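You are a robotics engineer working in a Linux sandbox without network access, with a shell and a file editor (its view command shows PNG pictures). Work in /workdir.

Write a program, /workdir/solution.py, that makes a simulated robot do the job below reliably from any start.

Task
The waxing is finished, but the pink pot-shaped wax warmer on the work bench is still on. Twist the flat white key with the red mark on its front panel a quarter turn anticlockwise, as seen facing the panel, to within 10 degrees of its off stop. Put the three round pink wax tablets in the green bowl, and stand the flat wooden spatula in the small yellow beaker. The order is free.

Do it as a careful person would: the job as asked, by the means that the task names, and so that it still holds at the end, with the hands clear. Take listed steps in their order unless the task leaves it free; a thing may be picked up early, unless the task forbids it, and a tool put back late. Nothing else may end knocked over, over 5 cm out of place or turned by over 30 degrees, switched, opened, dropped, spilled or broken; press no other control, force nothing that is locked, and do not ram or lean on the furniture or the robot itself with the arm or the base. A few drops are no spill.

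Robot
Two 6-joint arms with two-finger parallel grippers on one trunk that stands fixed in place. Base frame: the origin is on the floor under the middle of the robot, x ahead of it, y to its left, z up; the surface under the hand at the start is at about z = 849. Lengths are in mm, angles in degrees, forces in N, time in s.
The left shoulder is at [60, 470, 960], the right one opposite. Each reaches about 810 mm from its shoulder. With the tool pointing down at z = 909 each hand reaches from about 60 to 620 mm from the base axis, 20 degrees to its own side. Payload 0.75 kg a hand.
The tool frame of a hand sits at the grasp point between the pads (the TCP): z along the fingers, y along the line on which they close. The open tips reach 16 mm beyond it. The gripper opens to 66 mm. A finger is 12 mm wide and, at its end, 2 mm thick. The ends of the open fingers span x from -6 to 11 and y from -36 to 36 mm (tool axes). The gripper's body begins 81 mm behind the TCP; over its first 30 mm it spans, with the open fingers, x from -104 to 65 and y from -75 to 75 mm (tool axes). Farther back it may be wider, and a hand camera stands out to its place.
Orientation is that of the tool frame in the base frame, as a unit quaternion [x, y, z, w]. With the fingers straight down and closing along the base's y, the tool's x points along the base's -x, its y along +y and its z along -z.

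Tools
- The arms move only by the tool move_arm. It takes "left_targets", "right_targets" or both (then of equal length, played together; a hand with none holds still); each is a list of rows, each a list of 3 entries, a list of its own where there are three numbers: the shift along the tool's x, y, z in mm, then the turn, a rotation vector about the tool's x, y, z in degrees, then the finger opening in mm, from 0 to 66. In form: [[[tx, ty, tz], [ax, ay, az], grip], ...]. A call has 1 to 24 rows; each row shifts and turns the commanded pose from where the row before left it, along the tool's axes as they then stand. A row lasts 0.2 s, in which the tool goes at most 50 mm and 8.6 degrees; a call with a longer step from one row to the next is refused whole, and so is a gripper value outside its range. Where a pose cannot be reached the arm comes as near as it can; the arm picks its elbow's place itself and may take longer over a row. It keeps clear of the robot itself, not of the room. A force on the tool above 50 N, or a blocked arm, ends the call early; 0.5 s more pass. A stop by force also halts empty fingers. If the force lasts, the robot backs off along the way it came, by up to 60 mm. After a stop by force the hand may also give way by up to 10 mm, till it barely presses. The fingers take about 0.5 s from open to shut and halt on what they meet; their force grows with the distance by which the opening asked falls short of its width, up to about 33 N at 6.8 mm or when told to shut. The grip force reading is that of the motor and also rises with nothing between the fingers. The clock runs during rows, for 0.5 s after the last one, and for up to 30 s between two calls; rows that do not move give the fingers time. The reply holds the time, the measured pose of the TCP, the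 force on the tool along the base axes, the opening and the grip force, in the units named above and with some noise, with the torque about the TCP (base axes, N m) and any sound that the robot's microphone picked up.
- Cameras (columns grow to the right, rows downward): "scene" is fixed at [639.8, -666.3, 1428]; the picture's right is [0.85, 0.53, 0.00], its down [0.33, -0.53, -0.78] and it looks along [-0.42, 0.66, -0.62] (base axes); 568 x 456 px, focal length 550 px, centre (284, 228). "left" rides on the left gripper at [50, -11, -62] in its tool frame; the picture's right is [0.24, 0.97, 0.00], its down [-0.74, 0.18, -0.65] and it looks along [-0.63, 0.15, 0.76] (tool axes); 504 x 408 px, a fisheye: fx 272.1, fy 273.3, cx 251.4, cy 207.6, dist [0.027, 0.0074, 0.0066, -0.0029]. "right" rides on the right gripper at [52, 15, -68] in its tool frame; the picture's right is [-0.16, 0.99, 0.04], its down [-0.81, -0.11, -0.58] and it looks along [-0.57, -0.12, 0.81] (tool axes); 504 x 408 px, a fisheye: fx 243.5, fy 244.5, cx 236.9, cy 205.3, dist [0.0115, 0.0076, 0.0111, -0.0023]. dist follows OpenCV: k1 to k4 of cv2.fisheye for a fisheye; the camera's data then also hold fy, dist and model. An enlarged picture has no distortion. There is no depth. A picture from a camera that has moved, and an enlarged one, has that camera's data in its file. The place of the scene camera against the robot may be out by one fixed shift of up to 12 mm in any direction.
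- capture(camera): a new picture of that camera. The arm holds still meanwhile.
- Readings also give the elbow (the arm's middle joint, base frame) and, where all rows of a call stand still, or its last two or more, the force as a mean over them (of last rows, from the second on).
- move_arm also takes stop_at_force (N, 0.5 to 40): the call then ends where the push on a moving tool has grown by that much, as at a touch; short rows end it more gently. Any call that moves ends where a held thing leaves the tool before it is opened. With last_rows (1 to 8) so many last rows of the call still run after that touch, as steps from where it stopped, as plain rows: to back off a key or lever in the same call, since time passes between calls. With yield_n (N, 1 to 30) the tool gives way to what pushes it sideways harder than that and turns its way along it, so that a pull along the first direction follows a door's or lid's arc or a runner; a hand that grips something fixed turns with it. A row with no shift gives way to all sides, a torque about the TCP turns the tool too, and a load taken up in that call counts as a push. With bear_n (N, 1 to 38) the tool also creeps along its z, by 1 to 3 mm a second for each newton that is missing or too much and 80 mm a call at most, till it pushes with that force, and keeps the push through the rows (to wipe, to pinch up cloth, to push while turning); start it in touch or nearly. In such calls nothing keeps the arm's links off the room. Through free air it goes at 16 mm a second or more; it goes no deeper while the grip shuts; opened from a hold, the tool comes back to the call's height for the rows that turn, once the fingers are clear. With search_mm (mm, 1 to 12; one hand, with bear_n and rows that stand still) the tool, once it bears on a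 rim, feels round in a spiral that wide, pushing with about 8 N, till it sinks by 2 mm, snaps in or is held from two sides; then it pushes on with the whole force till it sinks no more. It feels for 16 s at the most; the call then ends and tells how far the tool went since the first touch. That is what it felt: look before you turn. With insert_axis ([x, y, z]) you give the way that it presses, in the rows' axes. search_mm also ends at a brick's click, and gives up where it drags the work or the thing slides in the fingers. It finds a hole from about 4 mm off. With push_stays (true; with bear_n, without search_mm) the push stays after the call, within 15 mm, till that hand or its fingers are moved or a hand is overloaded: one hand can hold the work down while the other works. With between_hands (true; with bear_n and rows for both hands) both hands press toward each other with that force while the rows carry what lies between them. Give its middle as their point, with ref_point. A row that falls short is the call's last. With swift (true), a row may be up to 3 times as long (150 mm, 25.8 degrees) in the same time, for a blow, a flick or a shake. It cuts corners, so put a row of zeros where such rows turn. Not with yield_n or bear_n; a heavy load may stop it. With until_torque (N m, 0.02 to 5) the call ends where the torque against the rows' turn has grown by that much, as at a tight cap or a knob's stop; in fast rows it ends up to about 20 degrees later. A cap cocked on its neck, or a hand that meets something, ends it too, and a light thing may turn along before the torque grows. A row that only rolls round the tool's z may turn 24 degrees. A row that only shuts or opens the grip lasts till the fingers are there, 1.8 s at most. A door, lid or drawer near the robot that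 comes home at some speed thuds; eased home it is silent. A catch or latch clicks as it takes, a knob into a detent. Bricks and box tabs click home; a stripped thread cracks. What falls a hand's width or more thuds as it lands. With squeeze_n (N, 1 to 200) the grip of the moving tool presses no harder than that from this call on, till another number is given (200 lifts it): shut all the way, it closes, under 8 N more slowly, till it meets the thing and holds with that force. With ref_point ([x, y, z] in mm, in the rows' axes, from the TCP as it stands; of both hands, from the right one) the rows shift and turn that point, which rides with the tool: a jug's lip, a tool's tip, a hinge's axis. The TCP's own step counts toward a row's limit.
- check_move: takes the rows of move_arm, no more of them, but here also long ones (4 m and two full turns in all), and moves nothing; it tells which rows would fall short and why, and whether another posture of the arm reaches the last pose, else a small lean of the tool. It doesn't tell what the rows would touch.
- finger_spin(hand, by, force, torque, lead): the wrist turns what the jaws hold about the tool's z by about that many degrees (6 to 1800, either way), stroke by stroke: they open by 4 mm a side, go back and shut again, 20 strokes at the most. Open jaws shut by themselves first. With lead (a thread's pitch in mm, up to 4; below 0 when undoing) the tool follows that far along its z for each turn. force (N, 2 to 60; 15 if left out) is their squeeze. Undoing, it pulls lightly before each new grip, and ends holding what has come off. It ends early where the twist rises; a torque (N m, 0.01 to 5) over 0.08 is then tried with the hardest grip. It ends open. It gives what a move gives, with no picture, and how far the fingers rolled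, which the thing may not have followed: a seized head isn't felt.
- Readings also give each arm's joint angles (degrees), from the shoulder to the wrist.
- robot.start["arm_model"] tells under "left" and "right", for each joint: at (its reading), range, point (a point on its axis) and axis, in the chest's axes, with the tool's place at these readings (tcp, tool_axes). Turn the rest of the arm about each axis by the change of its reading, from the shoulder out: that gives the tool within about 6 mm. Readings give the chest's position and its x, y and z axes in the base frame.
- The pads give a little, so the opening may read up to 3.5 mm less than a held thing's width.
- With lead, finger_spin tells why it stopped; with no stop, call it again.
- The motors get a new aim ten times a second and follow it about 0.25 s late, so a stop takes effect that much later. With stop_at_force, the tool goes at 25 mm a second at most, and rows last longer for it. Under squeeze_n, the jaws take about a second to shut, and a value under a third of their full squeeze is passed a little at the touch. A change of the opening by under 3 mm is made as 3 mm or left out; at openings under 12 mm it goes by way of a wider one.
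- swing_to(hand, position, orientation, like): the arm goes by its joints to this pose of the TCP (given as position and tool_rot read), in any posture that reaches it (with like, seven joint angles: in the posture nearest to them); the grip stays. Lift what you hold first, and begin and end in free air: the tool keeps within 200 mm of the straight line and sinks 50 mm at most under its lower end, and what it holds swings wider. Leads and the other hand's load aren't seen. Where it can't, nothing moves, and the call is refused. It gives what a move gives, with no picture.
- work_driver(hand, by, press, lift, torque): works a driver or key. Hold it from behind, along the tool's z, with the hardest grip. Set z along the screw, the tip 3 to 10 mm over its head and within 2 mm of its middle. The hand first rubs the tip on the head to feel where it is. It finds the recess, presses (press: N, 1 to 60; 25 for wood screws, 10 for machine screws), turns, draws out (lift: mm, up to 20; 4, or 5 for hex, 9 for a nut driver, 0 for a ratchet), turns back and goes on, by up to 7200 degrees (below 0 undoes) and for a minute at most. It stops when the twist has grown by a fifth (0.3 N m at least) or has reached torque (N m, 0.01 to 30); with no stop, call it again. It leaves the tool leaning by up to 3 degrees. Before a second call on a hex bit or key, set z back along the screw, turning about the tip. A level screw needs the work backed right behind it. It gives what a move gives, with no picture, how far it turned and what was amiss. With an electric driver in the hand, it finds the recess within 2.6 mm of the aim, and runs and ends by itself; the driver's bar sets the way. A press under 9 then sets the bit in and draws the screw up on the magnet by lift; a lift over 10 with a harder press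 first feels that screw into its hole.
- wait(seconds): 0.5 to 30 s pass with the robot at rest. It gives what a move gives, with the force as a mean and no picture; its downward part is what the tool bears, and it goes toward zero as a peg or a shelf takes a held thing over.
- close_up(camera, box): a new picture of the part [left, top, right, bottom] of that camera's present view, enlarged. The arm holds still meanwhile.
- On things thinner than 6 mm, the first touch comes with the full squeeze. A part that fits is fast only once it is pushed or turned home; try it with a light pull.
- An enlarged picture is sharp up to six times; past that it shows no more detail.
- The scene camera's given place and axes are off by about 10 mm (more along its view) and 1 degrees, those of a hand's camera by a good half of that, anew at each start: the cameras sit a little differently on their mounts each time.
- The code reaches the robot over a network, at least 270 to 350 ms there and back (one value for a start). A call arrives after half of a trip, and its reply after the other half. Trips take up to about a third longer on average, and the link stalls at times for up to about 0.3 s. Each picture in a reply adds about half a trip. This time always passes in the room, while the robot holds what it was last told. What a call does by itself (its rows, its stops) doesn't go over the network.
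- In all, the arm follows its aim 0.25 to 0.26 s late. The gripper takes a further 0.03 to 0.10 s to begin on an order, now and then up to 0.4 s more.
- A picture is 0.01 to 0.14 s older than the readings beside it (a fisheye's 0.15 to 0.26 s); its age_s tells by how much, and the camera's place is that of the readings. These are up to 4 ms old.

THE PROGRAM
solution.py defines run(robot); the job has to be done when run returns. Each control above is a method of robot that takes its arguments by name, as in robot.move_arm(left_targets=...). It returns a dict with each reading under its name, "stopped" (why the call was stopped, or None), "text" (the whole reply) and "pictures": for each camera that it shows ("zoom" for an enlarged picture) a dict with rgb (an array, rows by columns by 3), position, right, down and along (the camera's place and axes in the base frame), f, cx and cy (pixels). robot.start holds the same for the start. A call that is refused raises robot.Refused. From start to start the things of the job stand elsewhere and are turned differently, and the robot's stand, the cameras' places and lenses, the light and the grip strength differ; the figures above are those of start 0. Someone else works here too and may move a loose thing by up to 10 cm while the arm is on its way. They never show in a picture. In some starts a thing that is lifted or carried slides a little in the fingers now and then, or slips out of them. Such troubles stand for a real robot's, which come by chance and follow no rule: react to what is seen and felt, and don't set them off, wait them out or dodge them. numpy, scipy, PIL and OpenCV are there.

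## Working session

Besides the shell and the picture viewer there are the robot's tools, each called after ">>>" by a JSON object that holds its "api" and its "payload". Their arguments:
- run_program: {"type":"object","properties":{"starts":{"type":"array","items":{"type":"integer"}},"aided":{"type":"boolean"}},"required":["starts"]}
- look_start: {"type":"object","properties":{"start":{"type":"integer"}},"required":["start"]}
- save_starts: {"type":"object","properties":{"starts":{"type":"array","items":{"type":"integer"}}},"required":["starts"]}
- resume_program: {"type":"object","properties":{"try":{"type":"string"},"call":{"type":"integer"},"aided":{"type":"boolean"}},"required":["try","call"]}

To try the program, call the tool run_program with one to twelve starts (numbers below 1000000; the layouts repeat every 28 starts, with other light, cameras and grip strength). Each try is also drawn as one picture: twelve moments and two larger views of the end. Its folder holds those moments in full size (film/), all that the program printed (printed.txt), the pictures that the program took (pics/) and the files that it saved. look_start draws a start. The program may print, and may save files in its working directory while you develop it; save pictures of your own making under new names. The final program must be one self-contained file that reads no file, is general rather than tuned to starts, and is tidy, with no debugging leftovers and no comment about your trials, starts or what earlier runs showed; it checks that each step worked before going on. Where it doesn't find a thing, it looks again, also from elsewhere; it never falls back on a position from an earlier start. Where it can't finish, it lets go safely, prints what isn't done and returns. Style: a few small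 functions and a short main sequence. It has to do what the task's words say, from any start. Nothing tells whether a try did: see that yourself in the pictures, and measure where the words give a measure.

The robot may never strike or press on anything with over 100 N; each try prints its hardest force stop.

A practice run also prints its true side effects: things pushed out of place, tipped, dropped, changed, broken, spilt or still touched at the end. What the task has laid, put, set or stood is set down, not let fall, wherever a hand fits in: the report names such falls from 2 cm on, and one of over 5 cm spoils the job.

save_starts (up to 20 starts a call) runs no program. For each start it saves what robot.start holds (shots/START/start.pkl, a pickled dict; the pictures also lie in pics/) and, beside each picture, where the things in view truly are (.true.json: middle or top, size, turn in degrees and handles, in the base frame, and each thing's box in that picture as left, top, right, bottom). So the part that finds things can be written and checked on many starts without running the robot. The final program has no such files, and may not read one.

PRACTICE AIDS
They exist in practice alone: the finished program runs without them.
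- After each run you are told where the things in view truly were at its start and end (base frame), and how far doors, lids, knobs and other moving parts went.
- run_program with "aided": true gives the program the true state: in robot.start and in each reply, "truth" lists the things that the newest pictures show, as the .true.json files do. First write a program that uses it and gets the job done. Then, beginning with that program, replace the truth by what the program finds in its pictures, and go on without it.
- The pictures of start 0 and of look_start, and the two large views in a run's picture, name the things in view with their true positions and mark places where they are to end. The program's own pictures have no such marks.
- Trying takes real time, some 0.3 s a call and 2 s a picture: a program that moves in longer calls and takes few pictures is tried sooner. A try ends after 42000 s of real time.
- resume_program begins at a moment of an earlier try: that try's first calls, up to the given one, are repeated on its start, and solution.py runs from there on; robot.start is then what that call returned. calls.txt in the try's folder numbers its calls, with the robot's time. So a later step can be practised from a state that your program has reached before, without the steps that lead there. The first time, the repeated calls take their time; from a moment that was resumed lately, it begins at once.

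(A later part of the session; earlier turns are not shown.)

>>> {"api": "run_program", "payload": {"starts": [177,178,179,180,182,185,187,189,191,196,200,201]}}

```text
start 177: the program ran to its end; ended at 389 s after 216 calls; force stops 0; side effects: none; picture: runs/021_start177/film.png
truly, at the start (base frame, mm): wax warmer dial middle [545.0, 42.0, 895.0], turned to 90.0 degrees (shut 0.0, open 180.0); wax tablet middle [456.0, 69.0, 857.0], turned -39.0 degrees; mask bowl middle [313.0, 318.0, 879.0], turned 100.0 degrees; wax tablet middle [232.0, 181.0, 857.0], turned 63.0 degrees; wax tablet middle [386.0, 175.0, 857.0], turned -122.0 degrees; wooden spatula middle [436.0, -60.0, 852.0], turned 22.0 degrees; rinse beaker top [432.0, -220.0, 855.0], turned -46.0 degrees; comb middle [483.0, 283.0, 853.0], turned -83.0 degrees; uv steriliser start button middle [582.0, 204.0, 940.0], slid to -0.0 (shut 0.0, open 2.0); toothbrush middle [520.0, 307.0, 858.0], turned -89.0 degrees; rinse beaker middle [432.0, -220.0, 894.0], turned -46.0 degrees; uv steriliser middle [637.0, 282.0, 893.0], turned -87.0 degrees; lid middle [529.0, -224.0, 919.0], turned -87.0 degrees; uv steriliser lid middle [660.0, 283.0, 942.0], turned to -0.0 degrees (shut 0.0, open 105.0); mouth guard middle [499.0, 456.0, 857.0], turned -87.0 degrees; bath salt jar middle [529.0, -224.0, 887.0], turned -87.0 degrees
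truly, at the end (base frame, mm): wax warmer dial middle [556.0, 44.0, 895.0], turned to 0.0 degrees (shut 0.0, open 180.0); wax tablet middle [331.0, 306.0, 872.0], turned -8.0 degrees; mask bowl middle [313.0, 318.0, 879.0], turned 100.0 degrees; wax tablet middle [294.0, 329.0, 870.0], turned 47.0 degrees; wax tablet middle [313.0, 315.0, 861.0], turned -112.0 degrees; wooden spatula middle [449.0, -222.0, 919.0], turned 178.0 degrees; rinse beaker top [432.0, -220.0, 855.0], turned -46.0 degrees; mouth guard middle [499.0, 456.0, 857.0], turned -87.0 degrees; rinse beaker middle [432.0, -220.0, 894.0], turned -46.0 degrees; scaled tap aerator middle [491.0, 515.0, 857.0], turned -87.0 degrees; comb middle [483.0, 283.0, 853.0], turned -83.0 degrees; heated roller middle [534.0, -544.0, 880.0], turned -87.0 degrees; silver bracelet middle [488.0, 585.0, 856.0], turned -87.0 degrees; nail tip holder middle [529.0, -324.0, 863.0], turned -87.0 degrees; toothbrush middle [520.0, 307.0, 858.0], turned -89.0 degrees; lid middle [529.0, -224.0, 919.0], turned -87.0 degrees
truly, parts that move: wax warmer dial turns from 0 (shut) to 180 (open) degrees: 90 at the start, -0 to 90 on the way, 0 at the end; uv steriliser start button slides from 0 (shut) to 2 (open) mm: -0 at the start, -0 to -0 on the way, -0 at the end; uv steriliser lid turns from 0 (shut) to 105 (open) degrees: -0 at the start, -0 to -0 on the way, -0 at the end; face steamer switch turns from -12 (shut) to 12 (open) degrees: -12 at the start, -12 to -12 on the way, -12 at the end; ultrasonic cleaner start button slides from 0 (shut) to 2 (open) mm: -0 at the start, -0 to -0 on the way, -0 at the end; ultrasonic cleaner lid turns from 0 (shut) to 105 (open) degrees: -0 at the start, -0 to -0 on the way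, -0 at the end; nail lamp start button slides from 0 (shut) to 2 (open) mm: -0 at the start, -0 to -0 on the way, -0 at the end

start 178: the program ran to its end; ended at 378 s after 213 calls; force stops 0; side effects: none; picture: runs/021_start178/film.png
truly, at the start (base frame, mm): wax warmer dial middle [658.0, 98.0, 894.0], turned to 90.0 degrees (shut 0.0, open 180.0); wax tablet middle [485.0, 184.0, 856.0], turned -148.0 degrees; mask bowl middle [404.0, 316.0, 878.0], turned 165.0 degrees; wax tablet middle [404.0, 178.0, 856.0], turned -131.0 degrees; wax tablet middle [497.0, 61.0, 856.0], turned -176.0 degrees; wooden spatula middle [374.0, 7.0, 851.0], turned -164.0 degrees; rinse beaker top [447.0, -108.0, 854.0], turned 148.0 degrees; rinse beaker middle [447.0, -108.0, 892.0], turned 148.0 degrees; lid middle [587.0, -118.0, 918.0], turned -68.0 degrees; bath salt jar middle [587.0, -118.0, 886.0], turned -68.0 degrees; face steamer switch middle [655.0, -90.0, 884.0], turned to -12.0 degrees (shut -12.0, open 12.0)
truly, at the end (base frame, mm): wax warmer dial middle [665.0, 90.0, 894.0], turned to 0.2 degrees (shut 0.0, open 180.0); wax tablet middle [385.0, 323.0, 868.0], turned -133.0 degrees; mask bowl middle [404.0, 316.0, 878.0], turned 165.0 degrees; wax tablet middle [408.0, 313.0, 860.0], turned -100.0 degrees; wax tablet middle [423.0, 306.0, 873.0], turned -158.0 degrees; wooden spatula middle [464.0, -108.0, 918.0], turned 0.0 degrees; rinse beaker top [447.0, -108.0, 854.0], turned 148.0 degrees; heated roller middle [549.0, -478.0, 879.0], turned -97.0 degrees; heated roller middle [543.0, -528.0, 879.0], turned -97.0 degrees; heated roller middle [537.0, -578.0, 879.0], turned -97.0 degrees; nail tip holder middle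 [574.0, -310.0, 862.0], turned -79.0 degrees; roller set switch middle [585.0, -604.0, 878.0], turned to -12.0 degrees (shut -12.0, open 12.0); rinse beaker middle [447.0, -108.0, 892.0], turned 148.0 degrees
truly, parts that move: wax warmer dial turns from 0 (shut) to 180 (open) degrees: 90 at the start, -0 to 95.5 on the way, 0.2 at the end; face steamer switch turns from -12 (shut) to 12 (open) degrees: -12 at the start, -12 to -12 on the way, -12 at the end; roller set switch turns from -12 (shut) to 12 (open) degrees: -12 at the start, -12 to -12 on the way, -12 at the end; uv steriliser start button slides from 0 (shut) to 2 (open) mm: -0 at the start, -0 to -0 on the way, -0 at the end; nail lamp start button slides from 0 (shut) to 2 (open) mm: -0 at the start, -0 to -0 on the way, -0 at the end; uv steriliser lid turns from 0 (shut) to 105 (open) degrees: -0 at the start, -0 to -0 on the way, -0 at the end

start 179: the program ran to its end; ended at 399 s after 215 calls; force stops 0; side effects: none; picture: runs/021_start179/film.png
truly, at the start (base frame, mm): wax warmer dial middle [584.0, -15.0, 892.0], turned to 90.0 degrees (shut 0.0, open 180.0); wax tablet middle [498.0, 12.0, 854.0], turned 45.0 degrees; mask bowl middle [422.0, 174.0, 875.0], turned 169.0 degrees; wax tablet middle [323.0, -22.0, 854.0], turned -36.0 degrees; wax tablet middle [412.0, 56.0, 854.0], turned -45.0 degrees; wooden spatula middle [332.0, -191.0, 849.0], turned 107.0 degrees; rinse beaker top [435.0, -131.0, 852.0], turned -85.0 degrees; rinse beaker middle [435.0, -131.0, 890.0], turned -85.0 degrees; lid middle [546.0, -272.0, 916.0], turned -131.0 degrees; uv steriliser start button middle [614.0, 148.0, 937.0], slid to -0.0 (shut 0.0, open 2.0);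 comb middle [515.0, 239.0, 850.0], turned -84.0 degrees; bath salt jar middle [546.0, -272.0, 884.0], turned -131.0 degrees; toothbrush middle [551.0, 230.0, 855.0], turned -83.0 degrees; face steamer switch middle [619.0, -200.0, 882.0], turned to -12.0 degrees (shut -12.0, open 12.0)
truly, at the end (base frame, mm): wax warmer dial middle [594.0, -14.0, 892.0], turned to 0.0 degrees (shut 0.0, open 180.0); wax tablet middle [406.0, 187.0, 867.0], turned 55.0 degrees; mask bowl middle [422.0, 174.0, 875.0], turned 169.0 degrees; wax tablet middle [433.0, 156.0, 870.0], turned -28.0 degrees; wax tablet middle [423.0, 171.0, 858.0], turned 4.0 degrees; wooden spatula middle [452.0, -128.0, 916.0], turned -169.0 degrees; rinse beaker top [435.0, -131.0, 852.0], turned -85.0 degrees; scaled tap aerator middle [511.0, 456.0, 854.0], turned -85.0 degrees; ultrasonic cleaner start button middle [564.0, 425.0, 906.0], slid to -0.0 (shut 0.0, open 2.0); silver bracelet middle [505.0, 525.0, 853.0], turned -85.0 degrees; mouth guard middle [521.0, 396.0, 854.0], turned -85.0 degrees; lid middle [546.0, -272.0, 916.0], turned -131.0 degrees; bath salt jar middle [546.0, -272.0, 884.0], turned -131.0 degrees; ultrasonic cleaner lid middle [644.0, 477.0, 964.0], turned to -0.0 degrees (shut 0.0, open 105.0); comb middle [515.0, 239.0, 850.0], turned -84.0 degrees; rinse beaker middle [435.0, -131.0, 890.0], turned -85.0 degrees
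truly, parts that move: wax warmer dial turns from 0 (shut) to 180 (open) degrees: 90 at the start, -0 to 90 on the way, 0 at the end; uv steriliser start button slides from 0 (shut) to 2 (open) mm: -0 at the start, -0 to -0 on the way, -0 at the end; face steamer switch turns from -12 (shut) to 12 (open) degrees: -12 at the start, -12 to -12 on the way, -12 at the end; ultrasonic cleaner lid turns from 0 (shut) to 105 (open) degrees: -0 at the start, -0 to -0 on the way, -0 at the end; ultrasonic cleaner start button slides from 0 (shut) to 2 (open) mm: -0 at the start, -0 to -0 on the way, -0 at the end; uv steriliser lid turns from 0 (shut) to 105 (open) degrees: -0 at the start, -0 to -0 on the way, -0 at the end; nail lamp start button slides from 0 (shut) to 2 (open) mm: -0 at the start, -0 to -0 on the way, -0 at the end

start 180: the program ran to its end; ended at 428 s after 237 calls; force stops 0; side effects: none; picture: runs/021_start180/film.png
truly, at the start (base frame, mm): wax warmer dial middle [604.0, -6.0, 895.0], turned to 90.0 degrees (shut 0.0, open 180.0); wax tablet middle [497.0, 71.0, 858.0], turned -47.0 degrees; mask bowl middle [349.0, 268.0, 879.0], turned -17.0 degrees; wax tablet middle [322.0, 106.0, 858.0], turned 113.0 degrees; wax tablet middle [306.0, -111.0, 858.0], turned 160.0 degrees; wooden spatula middle [443.0, -288.0, 853.0], turned 33.0 degrees; rinse beaker top [534.0, -167.0, 855.0], turned 122.0 degrees; rinse beaker middle [534.0, -167.0, 894.0], turned 122.0 degrees; lid middle [577.0, -259.0, 920.0], turned -71.0 degrees; bath salt jar middle [577.0, -259.0, 888.0], turned -71.0 degrees; comb middle [527.0, 247.0, 853.0], turned 96.0 degrees; face steamer switch middle [644.0, -190.0, 886.0], turned to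 -12.0 degrees (shut -12.0, open 12.0); uv steriliser start button middle [630.0, 158.0, 941.0], slid to -0.0 (shut 0.0, open 2.0); toothbrush middle [567.0, 243.0, 859.0], turned -83.0 degrees; nail tip holder middle [573.0, -386.0, 862.0], turned -40.0 degrees; steamer mask middle [726.0, -189.0, 1015.0], turned -84.0 degrees
truly, at the end (base frame, mm): wax warmer dial middle [614.0, -3.0, 895.0], turned to 0.0 degrees (shut 0.0, open 180.0); wax tablet middle [367.0, 259.0, 874.0], turned -40.0 degrees; mask bowl middle [349.0, 270.0, 879.0], turned -15.0 degrees; wax tablet middle [351.0, 269.0, 862.0], turned 137.0 degrees; wax tablet middle [333.0, 284.0, 871.0], turned -161.0 degrees; wooden spatula middle [552.0, -165.0, 919.0], turned -176.0 degrees; scaled tap aerator middle [519.0, 463.0, 858.0], turned -84.0 degrees; ultrasonic cleaner start button middle [573.0, 433.0, 909.0], slid to -0.0 (shut 0.0, open 2.0); silver bracelet middle [512.0, 532.0, 856.0], turned -84.0 degrees; mouth guard middle [531.0, 404.0, 857.0], turned -84.0 degrees; lid middle [577.0, -259.0, 920.0], turned -71.0 degrees; nail tip holder middle [573.0, -386.0, 862.0], turned -40.0 degrees; comb middle [527.0, 247.0, 853.0], turned 96.0 degrees; ultrasonic cleaner lid middle [651.0, 487.0, 968.0], turned to -0.0 degrees (shut 0.0, open 105.0); bath salt jar middle [577.0, -259.0, 888.0], turned -71.0 degrees; rinse beaker middle [535.0, -168.0, 894.0], turned 122.0 degrees
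truly, parts that move: wax warmer dial turns from 0 (shut) to 180 (open) degrees: 90 at the start, -0 to 90 on the way, 0 at the end; face steamer switch turns from -12 (shut) to 12 (open) degrees: -12 at the start, -12 to -12 on the way, -12 at the end; uv steriliser start button slides from 0 (shut) to 2 (open) mm: -0 at the start, -0 to -0 on the way, -0 at the end; ultrasonic cleaner start button slides from 0 (shut) to 2 (open) mm: -0 at the start, -0 to -0 on the way, -0 at the end; ultrasonic cleaner lid turns from 0 (shut) to 105 (open) degrees: -0 at the start, -0 to -0 on the way, -0 at the end; uv steriliser lid turns from 0 (shut) to 105 (open) degrees: -0 at the start, -0 to -0 on the way, -0 at the end; nail lamp start button slides from 0 (shut) to 2 (open) mm: -0 at the start, -0 to -0 on the way, -0 at the end

start 182: the program ran to its end; ended at 396 s after 215 calls; force stops 0; side effects: none; picture: runs/021_start182/film.png
truly, at the start (base frame, mm): wax warmer dial middle [561.0, 51.0, 902.0], turned to 90.0 degrees (shut 0.0, open 180.0); wax tablet middle [316.0, 96.0, 864.0], turned -23.0 degrees; mask bowl middle [419.0, 343.0, 885.0], turned -94.0 degrees; wax tablet middle [248.0, 171.0, 864.0], turned 103.0 degrees; wax tablet middle [436.0, 89.0, 864.0], turned -17.0 degrees; wooden spatula middle [316.0, -77.0, 859.0], turned 27.0 degrees; rinse beaker top [367.0, -217.0, 862.0], turned 82.0 degrees; rinse beaker middle [367.0, -217.0, 900.0], turned 82.0 degrees; lid middle [538.0, -191.0, 926.0], turned -69.0 degrees; comb middle [500.0, 311.0, 859.0], turned -86.0 degrees; uv steriliser start button middle [599.0, 213.0, 947.0], slid to -0.0 (shut 0.0, open 2.0); bath salt jar middle [538.0, -191.0, 894.0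], turned -69.0 degrees; toothbrush middle [532.0, 296.0, 865.0], turned -89.0 degrees; face steamer switch middle [588.0, -135.0, 892.0], turned to -12.0 degrees (shut -12.0, open 12.0); steamer mask middle [671.0, -140.0, 1021.0], turned -88.0 degrees; uv steriliser middle [653.0, 290.0, 900.0], turned -88.0 degrees
truly, at the end (base frame, mm): wax warmer dial middle [572.0, 55.0, 902.0], turned to 0.0 degrees (shut 0.0, open 180.0); wax tablet middle [422.0, 343.0, 868.0], turned 15.0 degrees; mask bowl middle [419.0, 343.0, 885.0], turned -94.0 degrees; wax tablet middle [440.0, 332.0, 879.0], turned 94.0 degrees; wax tablet middle [399.0, 347.0, 877.0], turned 3.0 degrees; wooden spatula middle [382.0, -227.0, 926.0], turned 141.0 degrees; rinse beaker top [367.0, -217.0, 862.0], turned 82.0 degrees; rinse beaker middle [367.0, -217.0, 900.0], turned 82.0 degrees; mouth guard middle [517.0, 465.0, 864.0], turned -88.0 degrees; scaled tap aerator middle [509.0, 525.0, 864.0], turned -88.0 degrees; comb middle [500.0, 311.0, 859.0], turned -86.0 degrees; heated roller middle [546.0, -535.0, 887.0], turned -88.0 degrees; silver bracelet middle [506.0, 594.0, 863.0], turned -88.0 degrees; nail tip holder middle [542.0, -315.0, 869.0], turned -88.0 degrees; toothbrush middle [532.0, 296.0, 865.0], turned -89.0 degrees; heated roller middle [548.0, -585.0, 887.0], turned -88.0 degrees
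truly, parts that move: wax warmer dial turns from 0 (shut) to 180 (open) degrees: 90 at the start, -0 to 90 on the way, 0 at the end; uv steriliser start button slides from 0 (shut) to 2 (open) mm: -0 at the start, -0 to -0 on the way, -0 at the end; face steamer switch turns from -12 (shut) to 12 (open) degrees: -12 at the start, -12 to -12 on the way, -12 at the end; ultrasonic cleaner start button slides from 0 (shut) to 2 (open) mm: -0 at the start, -0 to -0 on the way, -0 at the end; uv steriliser lid turns from 0 (shut) to 105 (open) degrees: -0 at the start, -0 to -0 on the way, -0 at the end; nail lamp start button slides from 0 (shut) to 2 (open) mm: -0 at the start, -0 to -0 on the way, -0 at the end; ultrasonic cleaner lid turns from 0 (shut) to 105 (open) degrees: -0 at the start, -0 to -0 on the way, -0 at the end

start 185: the program ran to its end; ended at 381 s after 210 calls; force stops 0; side effects: none; picture: runs/021_start185/film.png
truly, at the start (base frame, mm): 
truly, at the end (base frame, mm): wax warmer dial middle [563.0, -42.0, 887.0], turned to 0.0 degrees (shut 0.0, open 180.0); wax tablet middle [400.0, 219.0, 853.0], turned -166.0 degrees; mask bowl middle [401.0, 219.0, 871.0], turned -25.0 degrees; wax tablet middle [382.0, 230.0, 863.0], turned -52.0 degrees; wax tablet middle [418.0, 206.0, 863.0], turned 154.0 degrees; wooden spatula middle [403.0, -267.0, 911.0], turned 4.0 degrees; rinse beaker top [385.0, -268.0, 847.0], turned 139.0 degrees; rinse beaker middle [385.0, -268.0, 885.0], turned 139.0 degrees; lid middle [519.0, -271.0, 911.0], turned -64.0 degrees; scaled tap aerator middle [518.0, 429.0, 849.0], turned -90.0 degrees; nail tip holder middle [518.0, -411.0, 855.0], turned -90.0 degrees; ultrasonic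 cleaner start button middle [568.0, 394.0, 901.0], slid to -0.0 (shut 0.0, open 2.0); silver bracelet middle [518.0, 499.0, 848.0], turned -90.0 degrees; mouth guard middle [523.0, 369.0, 849.0], turned -90.0 degrees; bath salt jar middle [519.0, -271.0, 879.0], turned -64.0 degrees; nail lamp start button middle [623.0, -441.0, 936.0], slid to -0.0 (shut 0.0, open 2.0)
truly, parts that move: wax warmer dial turns from 0 (shut) to 180 (open) degrees: 90 at the start, 0 to 90 on the way, 0 at the end; ultrasonic cleaner start button slides from 0 (shut) to 2 (open) mm: -0 at the start, -0 to -0 on the way, -0 at the end; face steamer switch turns from -12 (shut) to 12 (open) degrees: -12 at the start, -12 to -12 on the way, -12 at the end; ultrasonic cleaner lid turns from 0 (shut) to 105 (open) degrees: -0 at the start, -0 to -0 on the way, -0 at the end; nail lamp start button slides from 0 (shut) to 2 (open) mm: -0 at the start, -0 to -0 on the way, -0 at the end; uv steriliser start button slides from 0 (shut) to 2 (open) mm: -0 at the start, -0 to -0 on the way, -0 at the end

start 187: the program ran to its end; ended at 456 s after 246 calls; force stops 0; side effects: none; picture: runs/021_start187/film.png
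truly, at the start (base frame, mm): wax warmer dial middle [564.0, -22.0, 902.0], turned to 90.0 degrees (shut 0.0, open 180.0); wax tablet middle [434.0, 196.0, 864.0], turned -49.0 degrees; mask bowl middle [290.0, 238.0, 886.0], turned 88.0 degrees; wax tablet middle [259.0, 95.0, 864.0], turned 70.0 degrees; wax tablet middle [395.0, -65.0, 864.0], turned 3.0 degrees; wooden spatula middle [269.0, -192.0, 859.0], turned 105.0 degrees; rinse beaker top [368.0, -323.0, 862.0], turned -69.0 degrees; rinse beaker middle [368.0, -323.0, 901.0], turned -69.0 degrees; lid middle [509.0, -271.0, 926.0], turned -74.0 degrees; bath salt jar middle [509.0, -271.0, 894.0], turned -74.0 degrees; comb middle [507.0, 241.0, 860.0], turned -89.0 degrees; uv steriliser start button middle [610.0, 138.0, 947.0], slid to -0.0 (shut 0.0, open 2.0); face steamer switch middle [582.0, -209.0, 892.0], turned to -12.0 degrees (shut -12.0, open 12.0); toothbrush middle [557.0, 240.0, 866.0], turned -90.0 degrees; steamer mask middle [665.0, -218.0, 1021.0], turned -91.0 degrees; nail tip holder middle [491.0, -405.0, 870.0], turned -39.0 degrees
truly, at the end (base frame, mm): wax warmer dial middle [572.0, -21.0, 902.0], turned to 0.0 degrees (shut 0.0, open 180.0); wax tablet middle [293.0, 236.0, 868.0], turned -72.0 degrees; mask bowl middle [291.0, 238.0, 886.0], turned 88.0 degrees; wax tablet middle [308.0, 222.0, 879.0], turned 95.0 degrees; wax tablet middle [276.0, 252.0, 877.0], turned 19.0 degrees; wooden spatula middle [385.0, -323.0, 926.0], turned 176.0 degrees; rinse beaker middle [368.0, -323.0, 901.0], turned -69.0 degrees; nail tip holder middle [491.0, -405.0, 870.0], turned -39.0 degrees; lid middle [509.0, -271.0, 926.0], turned -74.0 degrees; bath salt jar middle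 [509.0, -271.0, 894.0], turned -74.0 degrees; scaled tap aerator middle [536.0, 453.0, 864.0], turned -91.0 degrees; ultrasonic cleaner start button middle [586.0, 418.0, 916.0], slid to -0.0 (shut 0.0, open 2.0); mouth guard middle [541.0, 393.0, 864.0], turned -91.0 degrees; silver bracelet middle [537.0, 523.0, 863.0], turned -91.0 degrees; heated roller middle [521.0, -607.0, 887.0], turned -91.0 degrees; nail lamp start button middle [633.0, -418.0, 951.0], slid to -0.0 (shut 0.0, open 2.0)
truly, parts that move: wax warmer dial turns from 0 (shut) to 180 (open) degrees: 90 at the start, -0 to 90 on the way, 0 at the end; uv steriliser start button slides from 0 (shut) to 2 (open) mm: -0 at the start, -0 to -0 on the way, -0 at the end; face steamer switch turns from -12 (shut) to 12 (open) degrees: -12 at the start, -12 to -12 on the way, -12 at the end; nail lamp start button slides from 0 (shut) to 2 (open) mm: -0 at the start, -0 to -0 on the way, -0 at the end; ultrasonic cleaner start button slides from 0 (shut) to 2 (open) mm: -0 at the start, -0 to -0 on the way, -0 at the end; uv steriliser lid turns from 0 (shut) to 105 (open) degrees: -0 at the start, -0 to -0 on the way, -0 at the end; ultrasonic cleaner lid turns from 0 (shut) to 105 (open) degrees: -0 at the start, -0 to -0 on the way, -0 at the end
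Setback: the wax tablet is not where it was seen

start 189: the program ran to its end; ended at 377 s after 210 calls; force stops 0; side effects: none; picture: runs/021_start189/film.png
truly, at the start (base frame, mm): wax warmer dial middle [609.0, 44.0, 895.0], turned to 90.0 degrees (shut 0.0, open 180.0); wax tablet middle [531.0, 74.0, 857.0], turned -1.0 degrees; mask bowl middle [429.0, 274.0, 879.0], turned 18.0 degrees; wax tablet middle [325.0, 119.0, 857.0], turned -89.0 degrees; wax tablet middle [299.0, 52.0, 857.0], turned 124.0 degrees; wooden spatula middle [311.0, -74.0, 852.0], turned -71.0 degrees; rinse beaker top [413.0, -313.0, 855.0], turned -69.0 degrees; rinse beaker middle [413.0, -313.0, 894.0], turned -69.0 degrees; lid middle [590.0, -172.0, 919.0], turned -85.0 degrees; bath salt jar middle [590.0, -172.0, 887.0], turned -85.0 degrees; comb middle [533.0, 294.0, 853.0], turned -82.0 degrees; uv steriliser start button middle [638.0, 207.0, 940.0], slid to -0.0 (shut 0.0, open 2.0); toothbrush middle [578.0, 297.0, 858.0], turned -87.0 degrees; face steamer switch middle [645.0, -141.0, 885.0], turned to -12.0 degrees (shut -12.0, open 12.0)
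truly, at the end (base frame, mm): wax warmer dial middle [617.0, 43.0, 895.0], turned to 0.0 degrees (shut 0.0, open 180.0); wax tablet middle [411.0, 283.0, 870.0], turned 29.0 degrees; mask bowl middle [429.0, 274.0, 879.0], turned 18.0 degrees; wax tablet middle [432.0, 272.0, 861.0], turned -49.0 degrees; wax tablet middle [447.0, 263.0, 874.0], turned 96.0 degrees; wooden spatula middle [424.0, -327.0, 919.0], turned -52.0 degrees; rinse beaker middle [413.0, -313.0, 894.0], turned -69.0 degrees; scaled tap aerator middle [534.0, 514.0, 857.0], turned -85.0 degrees; mouth guard middle [544.0, 455.0, 857.0], turned -85.0 degrees; ultrasonic cleaner start button middle [587.0, 484.0, 909.0], slid to -0.0 (shut 0.0, open 2.0); comb middle [533.0, 294.0, 853.0], turned -82.0 degrees; silver bracelet middle [528.0, 584.0, 856.0], turned -85.0 degrees; toothbrush middle [578.0, 297.0, 858.0], turned -87.0 degrees; ultrasonic cleaner lid middle [666.0, 536.0, 967.0], turned to -0.0 degrees (shut 0.0, open 105.0); heated roller middle [623.0, -542.0, 880.0], turned -85.0 degrees; nail tip holder middle [608.0, -323.0, 862.0], turned -85.0 degrees
truly, parts that move: wax warmer dial turns from 0 (shut) to 180 (open) degrees: 90 at the start, -0 to 90 on the way, 0 at the end; uv steriliser start button slides from 0 (shut) to 2 (open) mm: -0 at the start, -0 to -0 on the way, -0 at the end; face steamer switch turns from -12 (shut) to 12 (open) degrees: -12 at the start, -12 to -12 on the way, -12 at the end; ultrasonic cleaner start button slides from 0 (shut) to 2 (open) mm: -0 at the start, -0 to -0 on the way, -0 at the end; ultrasonic cleaner lid turns from 0 (shut) to 105 (open) degrees: -0 at the start, -0 to -0 on the way, -0 at the end; uv steriliser lid turns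 from 0 (shut) to 105 (open) degrees: -0 at the start, -0 to -0 on the way, -0 at the end; nail lamp start button slides from 0 (shut) to 2 (open) mm: -0 at the start, -0 to -0 on the way, -0 at the end

start 191: the program ran to its end; ended at 457 s after 245 calls; force stops 0; side effects: none; picture: runs/021_start191/film.png
truly, at the start (base frame, mm): 
truly, at the end (base frame, mm): wax warmer dial middle [603.0, 12.0, 891.0], turned to 0.0 degrees (shut 0.0, open 180.0); wax tablet middle [406.0, 304.0, 870.0], turned -27.0 degrees; mask bowl middle [387.0, 314.0, 875.0], turned 79.0 degrees; wax tablet middle [390.0, 311.0, 857.0], turned 16.0 degrees; wax tablet middle [369.0, 323.0, 866.0], turned 66.0 degrees; wooden spatula middle [488.0, -142.0, 915.0], turned 16.0 degrees; rinse beaker top [471.0, -148.0, 851.0], turned -168.0 degrees; nail tip holder middle [515.0, -370.0, 858.0], turned -37.0 degrees; lid middle [528.0, -257.0, 915.0], turned -121.0 degrees; heated roller middle [526.0, -578.0, 876.0], turned -93.0 degrees; bath salt jar middle [528.0, -257.0, 883.0], turned -121.0 degrees; heated roller middle [523.0, -628.0, 876.0], turned -93.0 degrees; nail lamp start button middle [644.0, -393.0, 940.0], slid to -0.0 (shut 0.0, open 2.0); rinse beaker middle [471.0, -148.0, 889.0], turned -168.0 degrees; mouth guard middle [582.0, 421.0, 853.0], turned -93.0 degrees; heated roller middle [521.0, -678.0, 876.0], turned -93.0 degrees
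truly, parts that move: wax warmer dial turns from 0 (shut) to 180 (open) degrees: 90 at the start, 0 to 90 on the way, 0 at the end; ultrasonic cleaner start button slides from 0 (shut) to 2 (open) mm: -0 at the start, -0 to -0 on the way, -0 at the end; nail lamp start button slides from 0 (shut) to 2 (open) mm: -0 at the start, -0 to -0 on the way, -0 at the end; face steamer switch turns from -12 (shut) to 12 (open) degrees: -12 at the start, -12 to -12 on the way, -12 at the end; uv steriliser start button slides from 0 (shut) to 2 (open) mm: -0 at the start, -0 to -0 on the way, -0 at the end
Setback: the wax tablet is not where it was seen

start 196: the program ran to its end; ended at 387 s after 210 calls; force stops 0; side effects: none; picture: runs/021_start196/film.png
truly, at the start (base frame, mm): wax warmer dial middle [563.0, -25.0, 893.0], turned to 90.0 degrees (shut 0.0, open 180.0); wax tablet middle [471.0, 92.0, 855.0], turned -49.0 degrees; mask bowl middle [355.0, 218.0, 876.0], turned -62.0 degrees; wax tablet middle [361.0, 26.0, 855.0], turned 124.0 degrees; wax tablet middle [380.0, -61.0, 855.0], turned -135.0 degrees; wooden spatula middle [337.0, -285.0, 850.0], turned -160.0 degrees; rinse beaker top [366.0, -368.0, 853.0], turned 180.0 degrees; lid middle [530.0, -233.0, 917.0], turned -125.0 degrees; rinse beaker middle [366.0, -368.0, 891.0], turned 180.0 degrees; bath salt jar middle [530.0, -233.0, 885.0], turned -125.0 degrees; face steamer switch middle [591.0, -211.0, 883.0], turned to -12.0 degrees (shut -12.0, open 12.0); comb middle [495.0, 230.0, 850.0], turned -90.0 degrees; uv steriliser start button middle [600.0, 137.0, 938.0], slid to -0.0 (shut 0.0, open 2.0); steamer mask middle [674.0, -215.0, 1012.0], turned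 -87.0 degrees; toothbrush middle [539.0, 217.0, 856.0], turned -90.0 degrees; nail tip holder middle [528.0, -371.0, 859.0], turned -112.0 degrees
truly, at the end (base frame, mm): wax warmer dial middle [569.0, -22.0, 893.0], turned to 0.0 degrees (shut 0.0, open 180.0); wax tablet middle [355.0, 216.0, 859.0], turned -16.0 degrees; mask bowl middle [355.0, 219.0, 876.0], turned -62.0 degrees; wax tablet middle [370.0, 204.0, 871.0], turned 140.0 degrees; wax tablet middle [338.0, 231.0, 868.0], turned -118.0 degrees; wooden spatula middle [380.0, -379.0, 917.0], turned 139.0 degrees; rinse beaker middle [366.0, -368.0, 891.0], turned 180.0 degrees; scaled tap aerator middle [510.0, 448.0, 855.0], turned -87.0 degrees; ultrasonic cleaner start button middle [562.0, 416.0, 907.0], slid to -0.0 (shut 0.0, open 2.0); nail tip holder middle [528.0, -371.0, 859.0], turned -112.0 degrees; mouth guard middle [518.0, 389.0, 855.0], turned -87.0 degrees; silver bracelet middle [507.0, 518.0, 854.0], turned -87.0 degrees; lid middle [530.0, -233.0, 917.0], turned -125.0 degrees; bath salt jar middle [530.0, -233.0, 885.0], turned -125.0 degrees; comb middle [495.0, 230.0, 850.0], turned -90.0 degrees; heated roller middle [551.0, -611.0, 878.0], turned -87.0 degrees
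truly, parts that move: wax warmer dial turns from 0 (shut) to 180 (open) degrees: 90 at the start, -0 to 90 on the way, 0 at the end; face steamer switch turns from -12 (shut) to 12 (open) degrees: -12 at the start, -12 to -12 on the way, -12 at the end; uv steriliser start button slides from 0 (shut) to 2 (open) mm: -0 at the start, -0 to -0 on the way, -0 at the end; ultrasonic cleaner start button slides from 0 (shut) to 2 (open) mm: -0 at the start, -0 to -0 on the way, -0 at the end; ultrasonic cleaner lid turns from 0 (shut) to 105 (open) degrees: -0 at the start, -0 to -0 on the way, -0 at the end; uv steriliser lid turns from 0 (shut) to 105 (open) degrees: -0 at the start, -0 to -0 on the way, -0 at the end; nail lamp start button slides from 0 (shut) to 2 (open) mm: -0 at the start, -0 to -0 on the way, -0 at the end

start 200: the program ran to its end; ended at 389 s after 214 calls; force stops 0; side effects: none; picture: runs/021_start200/film.png
truly, at the start (base frame, mm): 
truly, at the end (base frame, mm): wax warmer dial middle [547.0, 33.0, 891.0], turned to 0.0 degrees (shut 0.0, open 180.0); wax tablet middle [322.0, 270.0, 858.0], turned -113.0 degrees; mask bowl middle [323.0, 272.0, 875.0], turned 28.0 degrees; wax tablet middle [340.0, 258.0, 867.0], turned 62.0 degrees; wax tablet middle [305.0, 284.0, 867.0], turned -70.0 degrees; wooden spatula middle [357.0, -248.0, 915.0], turned -37.0 degrees; rinse beaker top [343.0, -237.0, 851.0], turned -1.0 degrees; rinse beaker middle [343.0, -237.0, 890.0], turned -1.0 degrees; nail tip holder middle [456.0, -354.0, 859.0], turned -72.0 degrees; lid middle [483.0, -234.0, 916.0], turned -131.0 degrees; heated roller middle [498.0, -554.0, 876.0], turned -90.0 degrees; ultrasonic cleaner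 start button middle [561.0, 470.0, 905.0], slid to -0.0 (shut 0.0, open 2.0); mouth guard middle [516.0, 445.0, 853.0], turned -90.0 degrees; heated roller middle [497.0, -604.0, 876.0], turned -90.0 degrees; scaled tap aerator middle [511.0, 505.0, 854.0], turned -90.0 degrees; bath salt jar middle [483.0, -234.0, 884.0], turned -131.0 degrees
truly, parts that move: wax warmer dial turns from 0 (shut) to 180 (open) degrees: 90 at the start, 0 to 90 on the way, 0 at the end; nail lamp start button slides from 0 (shut) to 2 (open) mm: -0 at the start, -0 to -0 on the way, -0 at the end; uv steriliser start button slides from 0 (shut) to 2 (open) mm: -0 at the start, -0 to -0 on the way, -0 at the end; face steamer switch turns from -12 (shut) to 12 (open) degrees: -12 at the start, -12 to -12 on the way, -12 at the end; ultrasonic cleaner start button slides from 0 (shut) to 2 (open) mm: -0 at the start, -0 to -0 on the way, -0 at the end

start 201: the program ran to its end; ended at 530 s after 276 calls; force stops 0; side effects: none; picture: runs/021_start201/film.png
truly, at the start (base frame, mm): wax warmer dial middle [614.0, -70.0, 897.0], turned to 90.0 degrees (shut 0.0, open 180.0); wax tablet middle [445.0, 77.0, 859.0], turned -72.0 degrees; mask bowl middle [403.0, 191.0, 881.0], turned 111.0 degrees; wax tablet middle [377.0, -21.0, 859.0], turned 175.0 degrees; wax tablet middle [531.0, -45.0, 859.0], turned -105.0 degrees; wooden spatula middle [489.0, -213.0, 854.0], turned 32.0 degrees; rinse beaker top [419.0, -328.0, 857.0], turned 72.0 degrees; rinse beaker middle [419.0, -328.0, 895.0], turned 72.0 degrees; comb middle [541.0, 188.0, 855.0], turned -84.0 degrees; toothbrush middle [582.0, 177.0, 860.0], turned -84.0 degrees; uv steriliser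 start button middle [643.0, 93.0, 942.0], slid to -0.0 (shut 0.0, open 2.0); lid middle [590.0, -320.0, 921.0], turned -86.0 degrees; mouth guard middle [548.0, 340.0, 859.0], turned -85.0 degrees; bath salt jar middle [590.0, -320.0, 889.0], turned -86.0 degrees
truly, at the end (base frame, mm): wax warmer dial middle [624.0, -70.0, 897.0], turned to 0.0 degrees (shut 0.0, open 180.0); wax tablet middle [406.0, 189.0, 863.0], turned -65.0 degrees; mask bowl middle [403.0, 191.0, 881.0], turned 111.0 degrees; wax tablet middle [387.0, 203.0, 872.0], turned -166.0 degrees; wax tablet middle [421.0, 175.0, 874.0], turned -101.0 degrees; wooden spatula middle [436.0, -331.0, 921.0], turned 172.0 degrees; rinse beaker top [419.0, -328.0, 857.0], turned 72.0 degrees; rinse beaker middle [419.0, -328.0, 895.0], turned 72.0 degrees; silver bracelet middle [530.0, 469.0, 858.0], turned -85.0 degrees; scaled tap aerator middle [537.0, 399.0, 859.0], turned -85.0 degrees; ultrasonic cleaner start button middle [591.0, 369.0, 911.0], slid to -0.0 (shut 0.0, open 2.0); mouth guard middle [548.0, 340.0, 859.0], turned -85.0 degrees; lid middle [590.0, -320.0, 921.0], turned -86.0 degrees; ultrasonic cleaner lid middle [669.0, 422.0, 969.0], turned to -0.0 degrees (shut 0.0, open 105.0); bath salt jar middle [590.0, -320.0, 889.0], turned -86.0 degrees; nail tip holder middle [616.0, -437.0, 864.0], turned -85.0 degrees
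truly, parts that move: wax warmer dial turns from 0 (shut) to 180 (open) degrees: 90 at the start, -0 to 90.1 on the way, 0 at the end; uv steriliser start button slides from 0 (shut) to 2 (open) mm: -0 at the start, -0 to -0 on the way, -0 at the end; ultrasonic cleaner lid turns from 0 (shut) to 105 (open) degrees: -0 at the start, -0 to -0 on the way, -0 at the end; ultrasonic cleaner start button slides from 0 (shut) to 2 (open) mm: -0 at the start, -0 to -0 on the way, -0 at the end; uv steriliser lid turns from 0 (shut) to 105 (open) degrees: -0 at the start, -0 to -0 on the way, -0 at the end; face steamer switch turns from -12 (shut) to 12 (open) degrees: -12 at the start, -12 to -12 on the way, -12 at the end; nail lamp start button slides from 0 (shut) to 2 (open) mm: -0 at the start, -0 to -0 on the way, -0 at the end
Setback: the spatula has slipped out of the right hand
```

View /workdir/runs/021_start201/film.png

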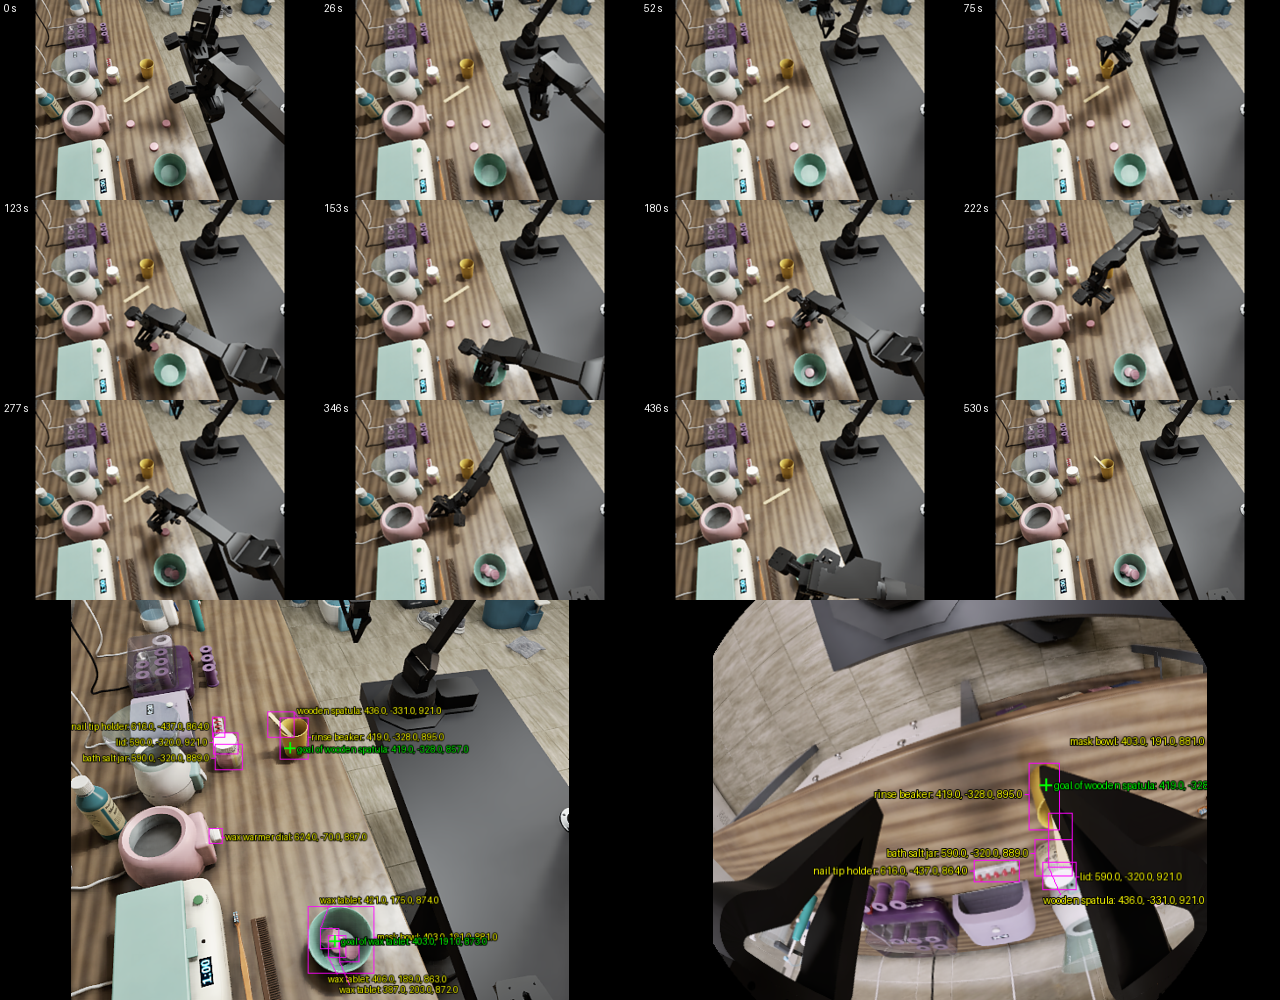

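```bash
cd /workdir && cmp solution.py dev/final_v2.py && echo same && python3 -m py_compile solution.py && echo compiles; grep -nE "open\(|imwrite|pickle|truth" solution.py
```

```text
same
compiles
```

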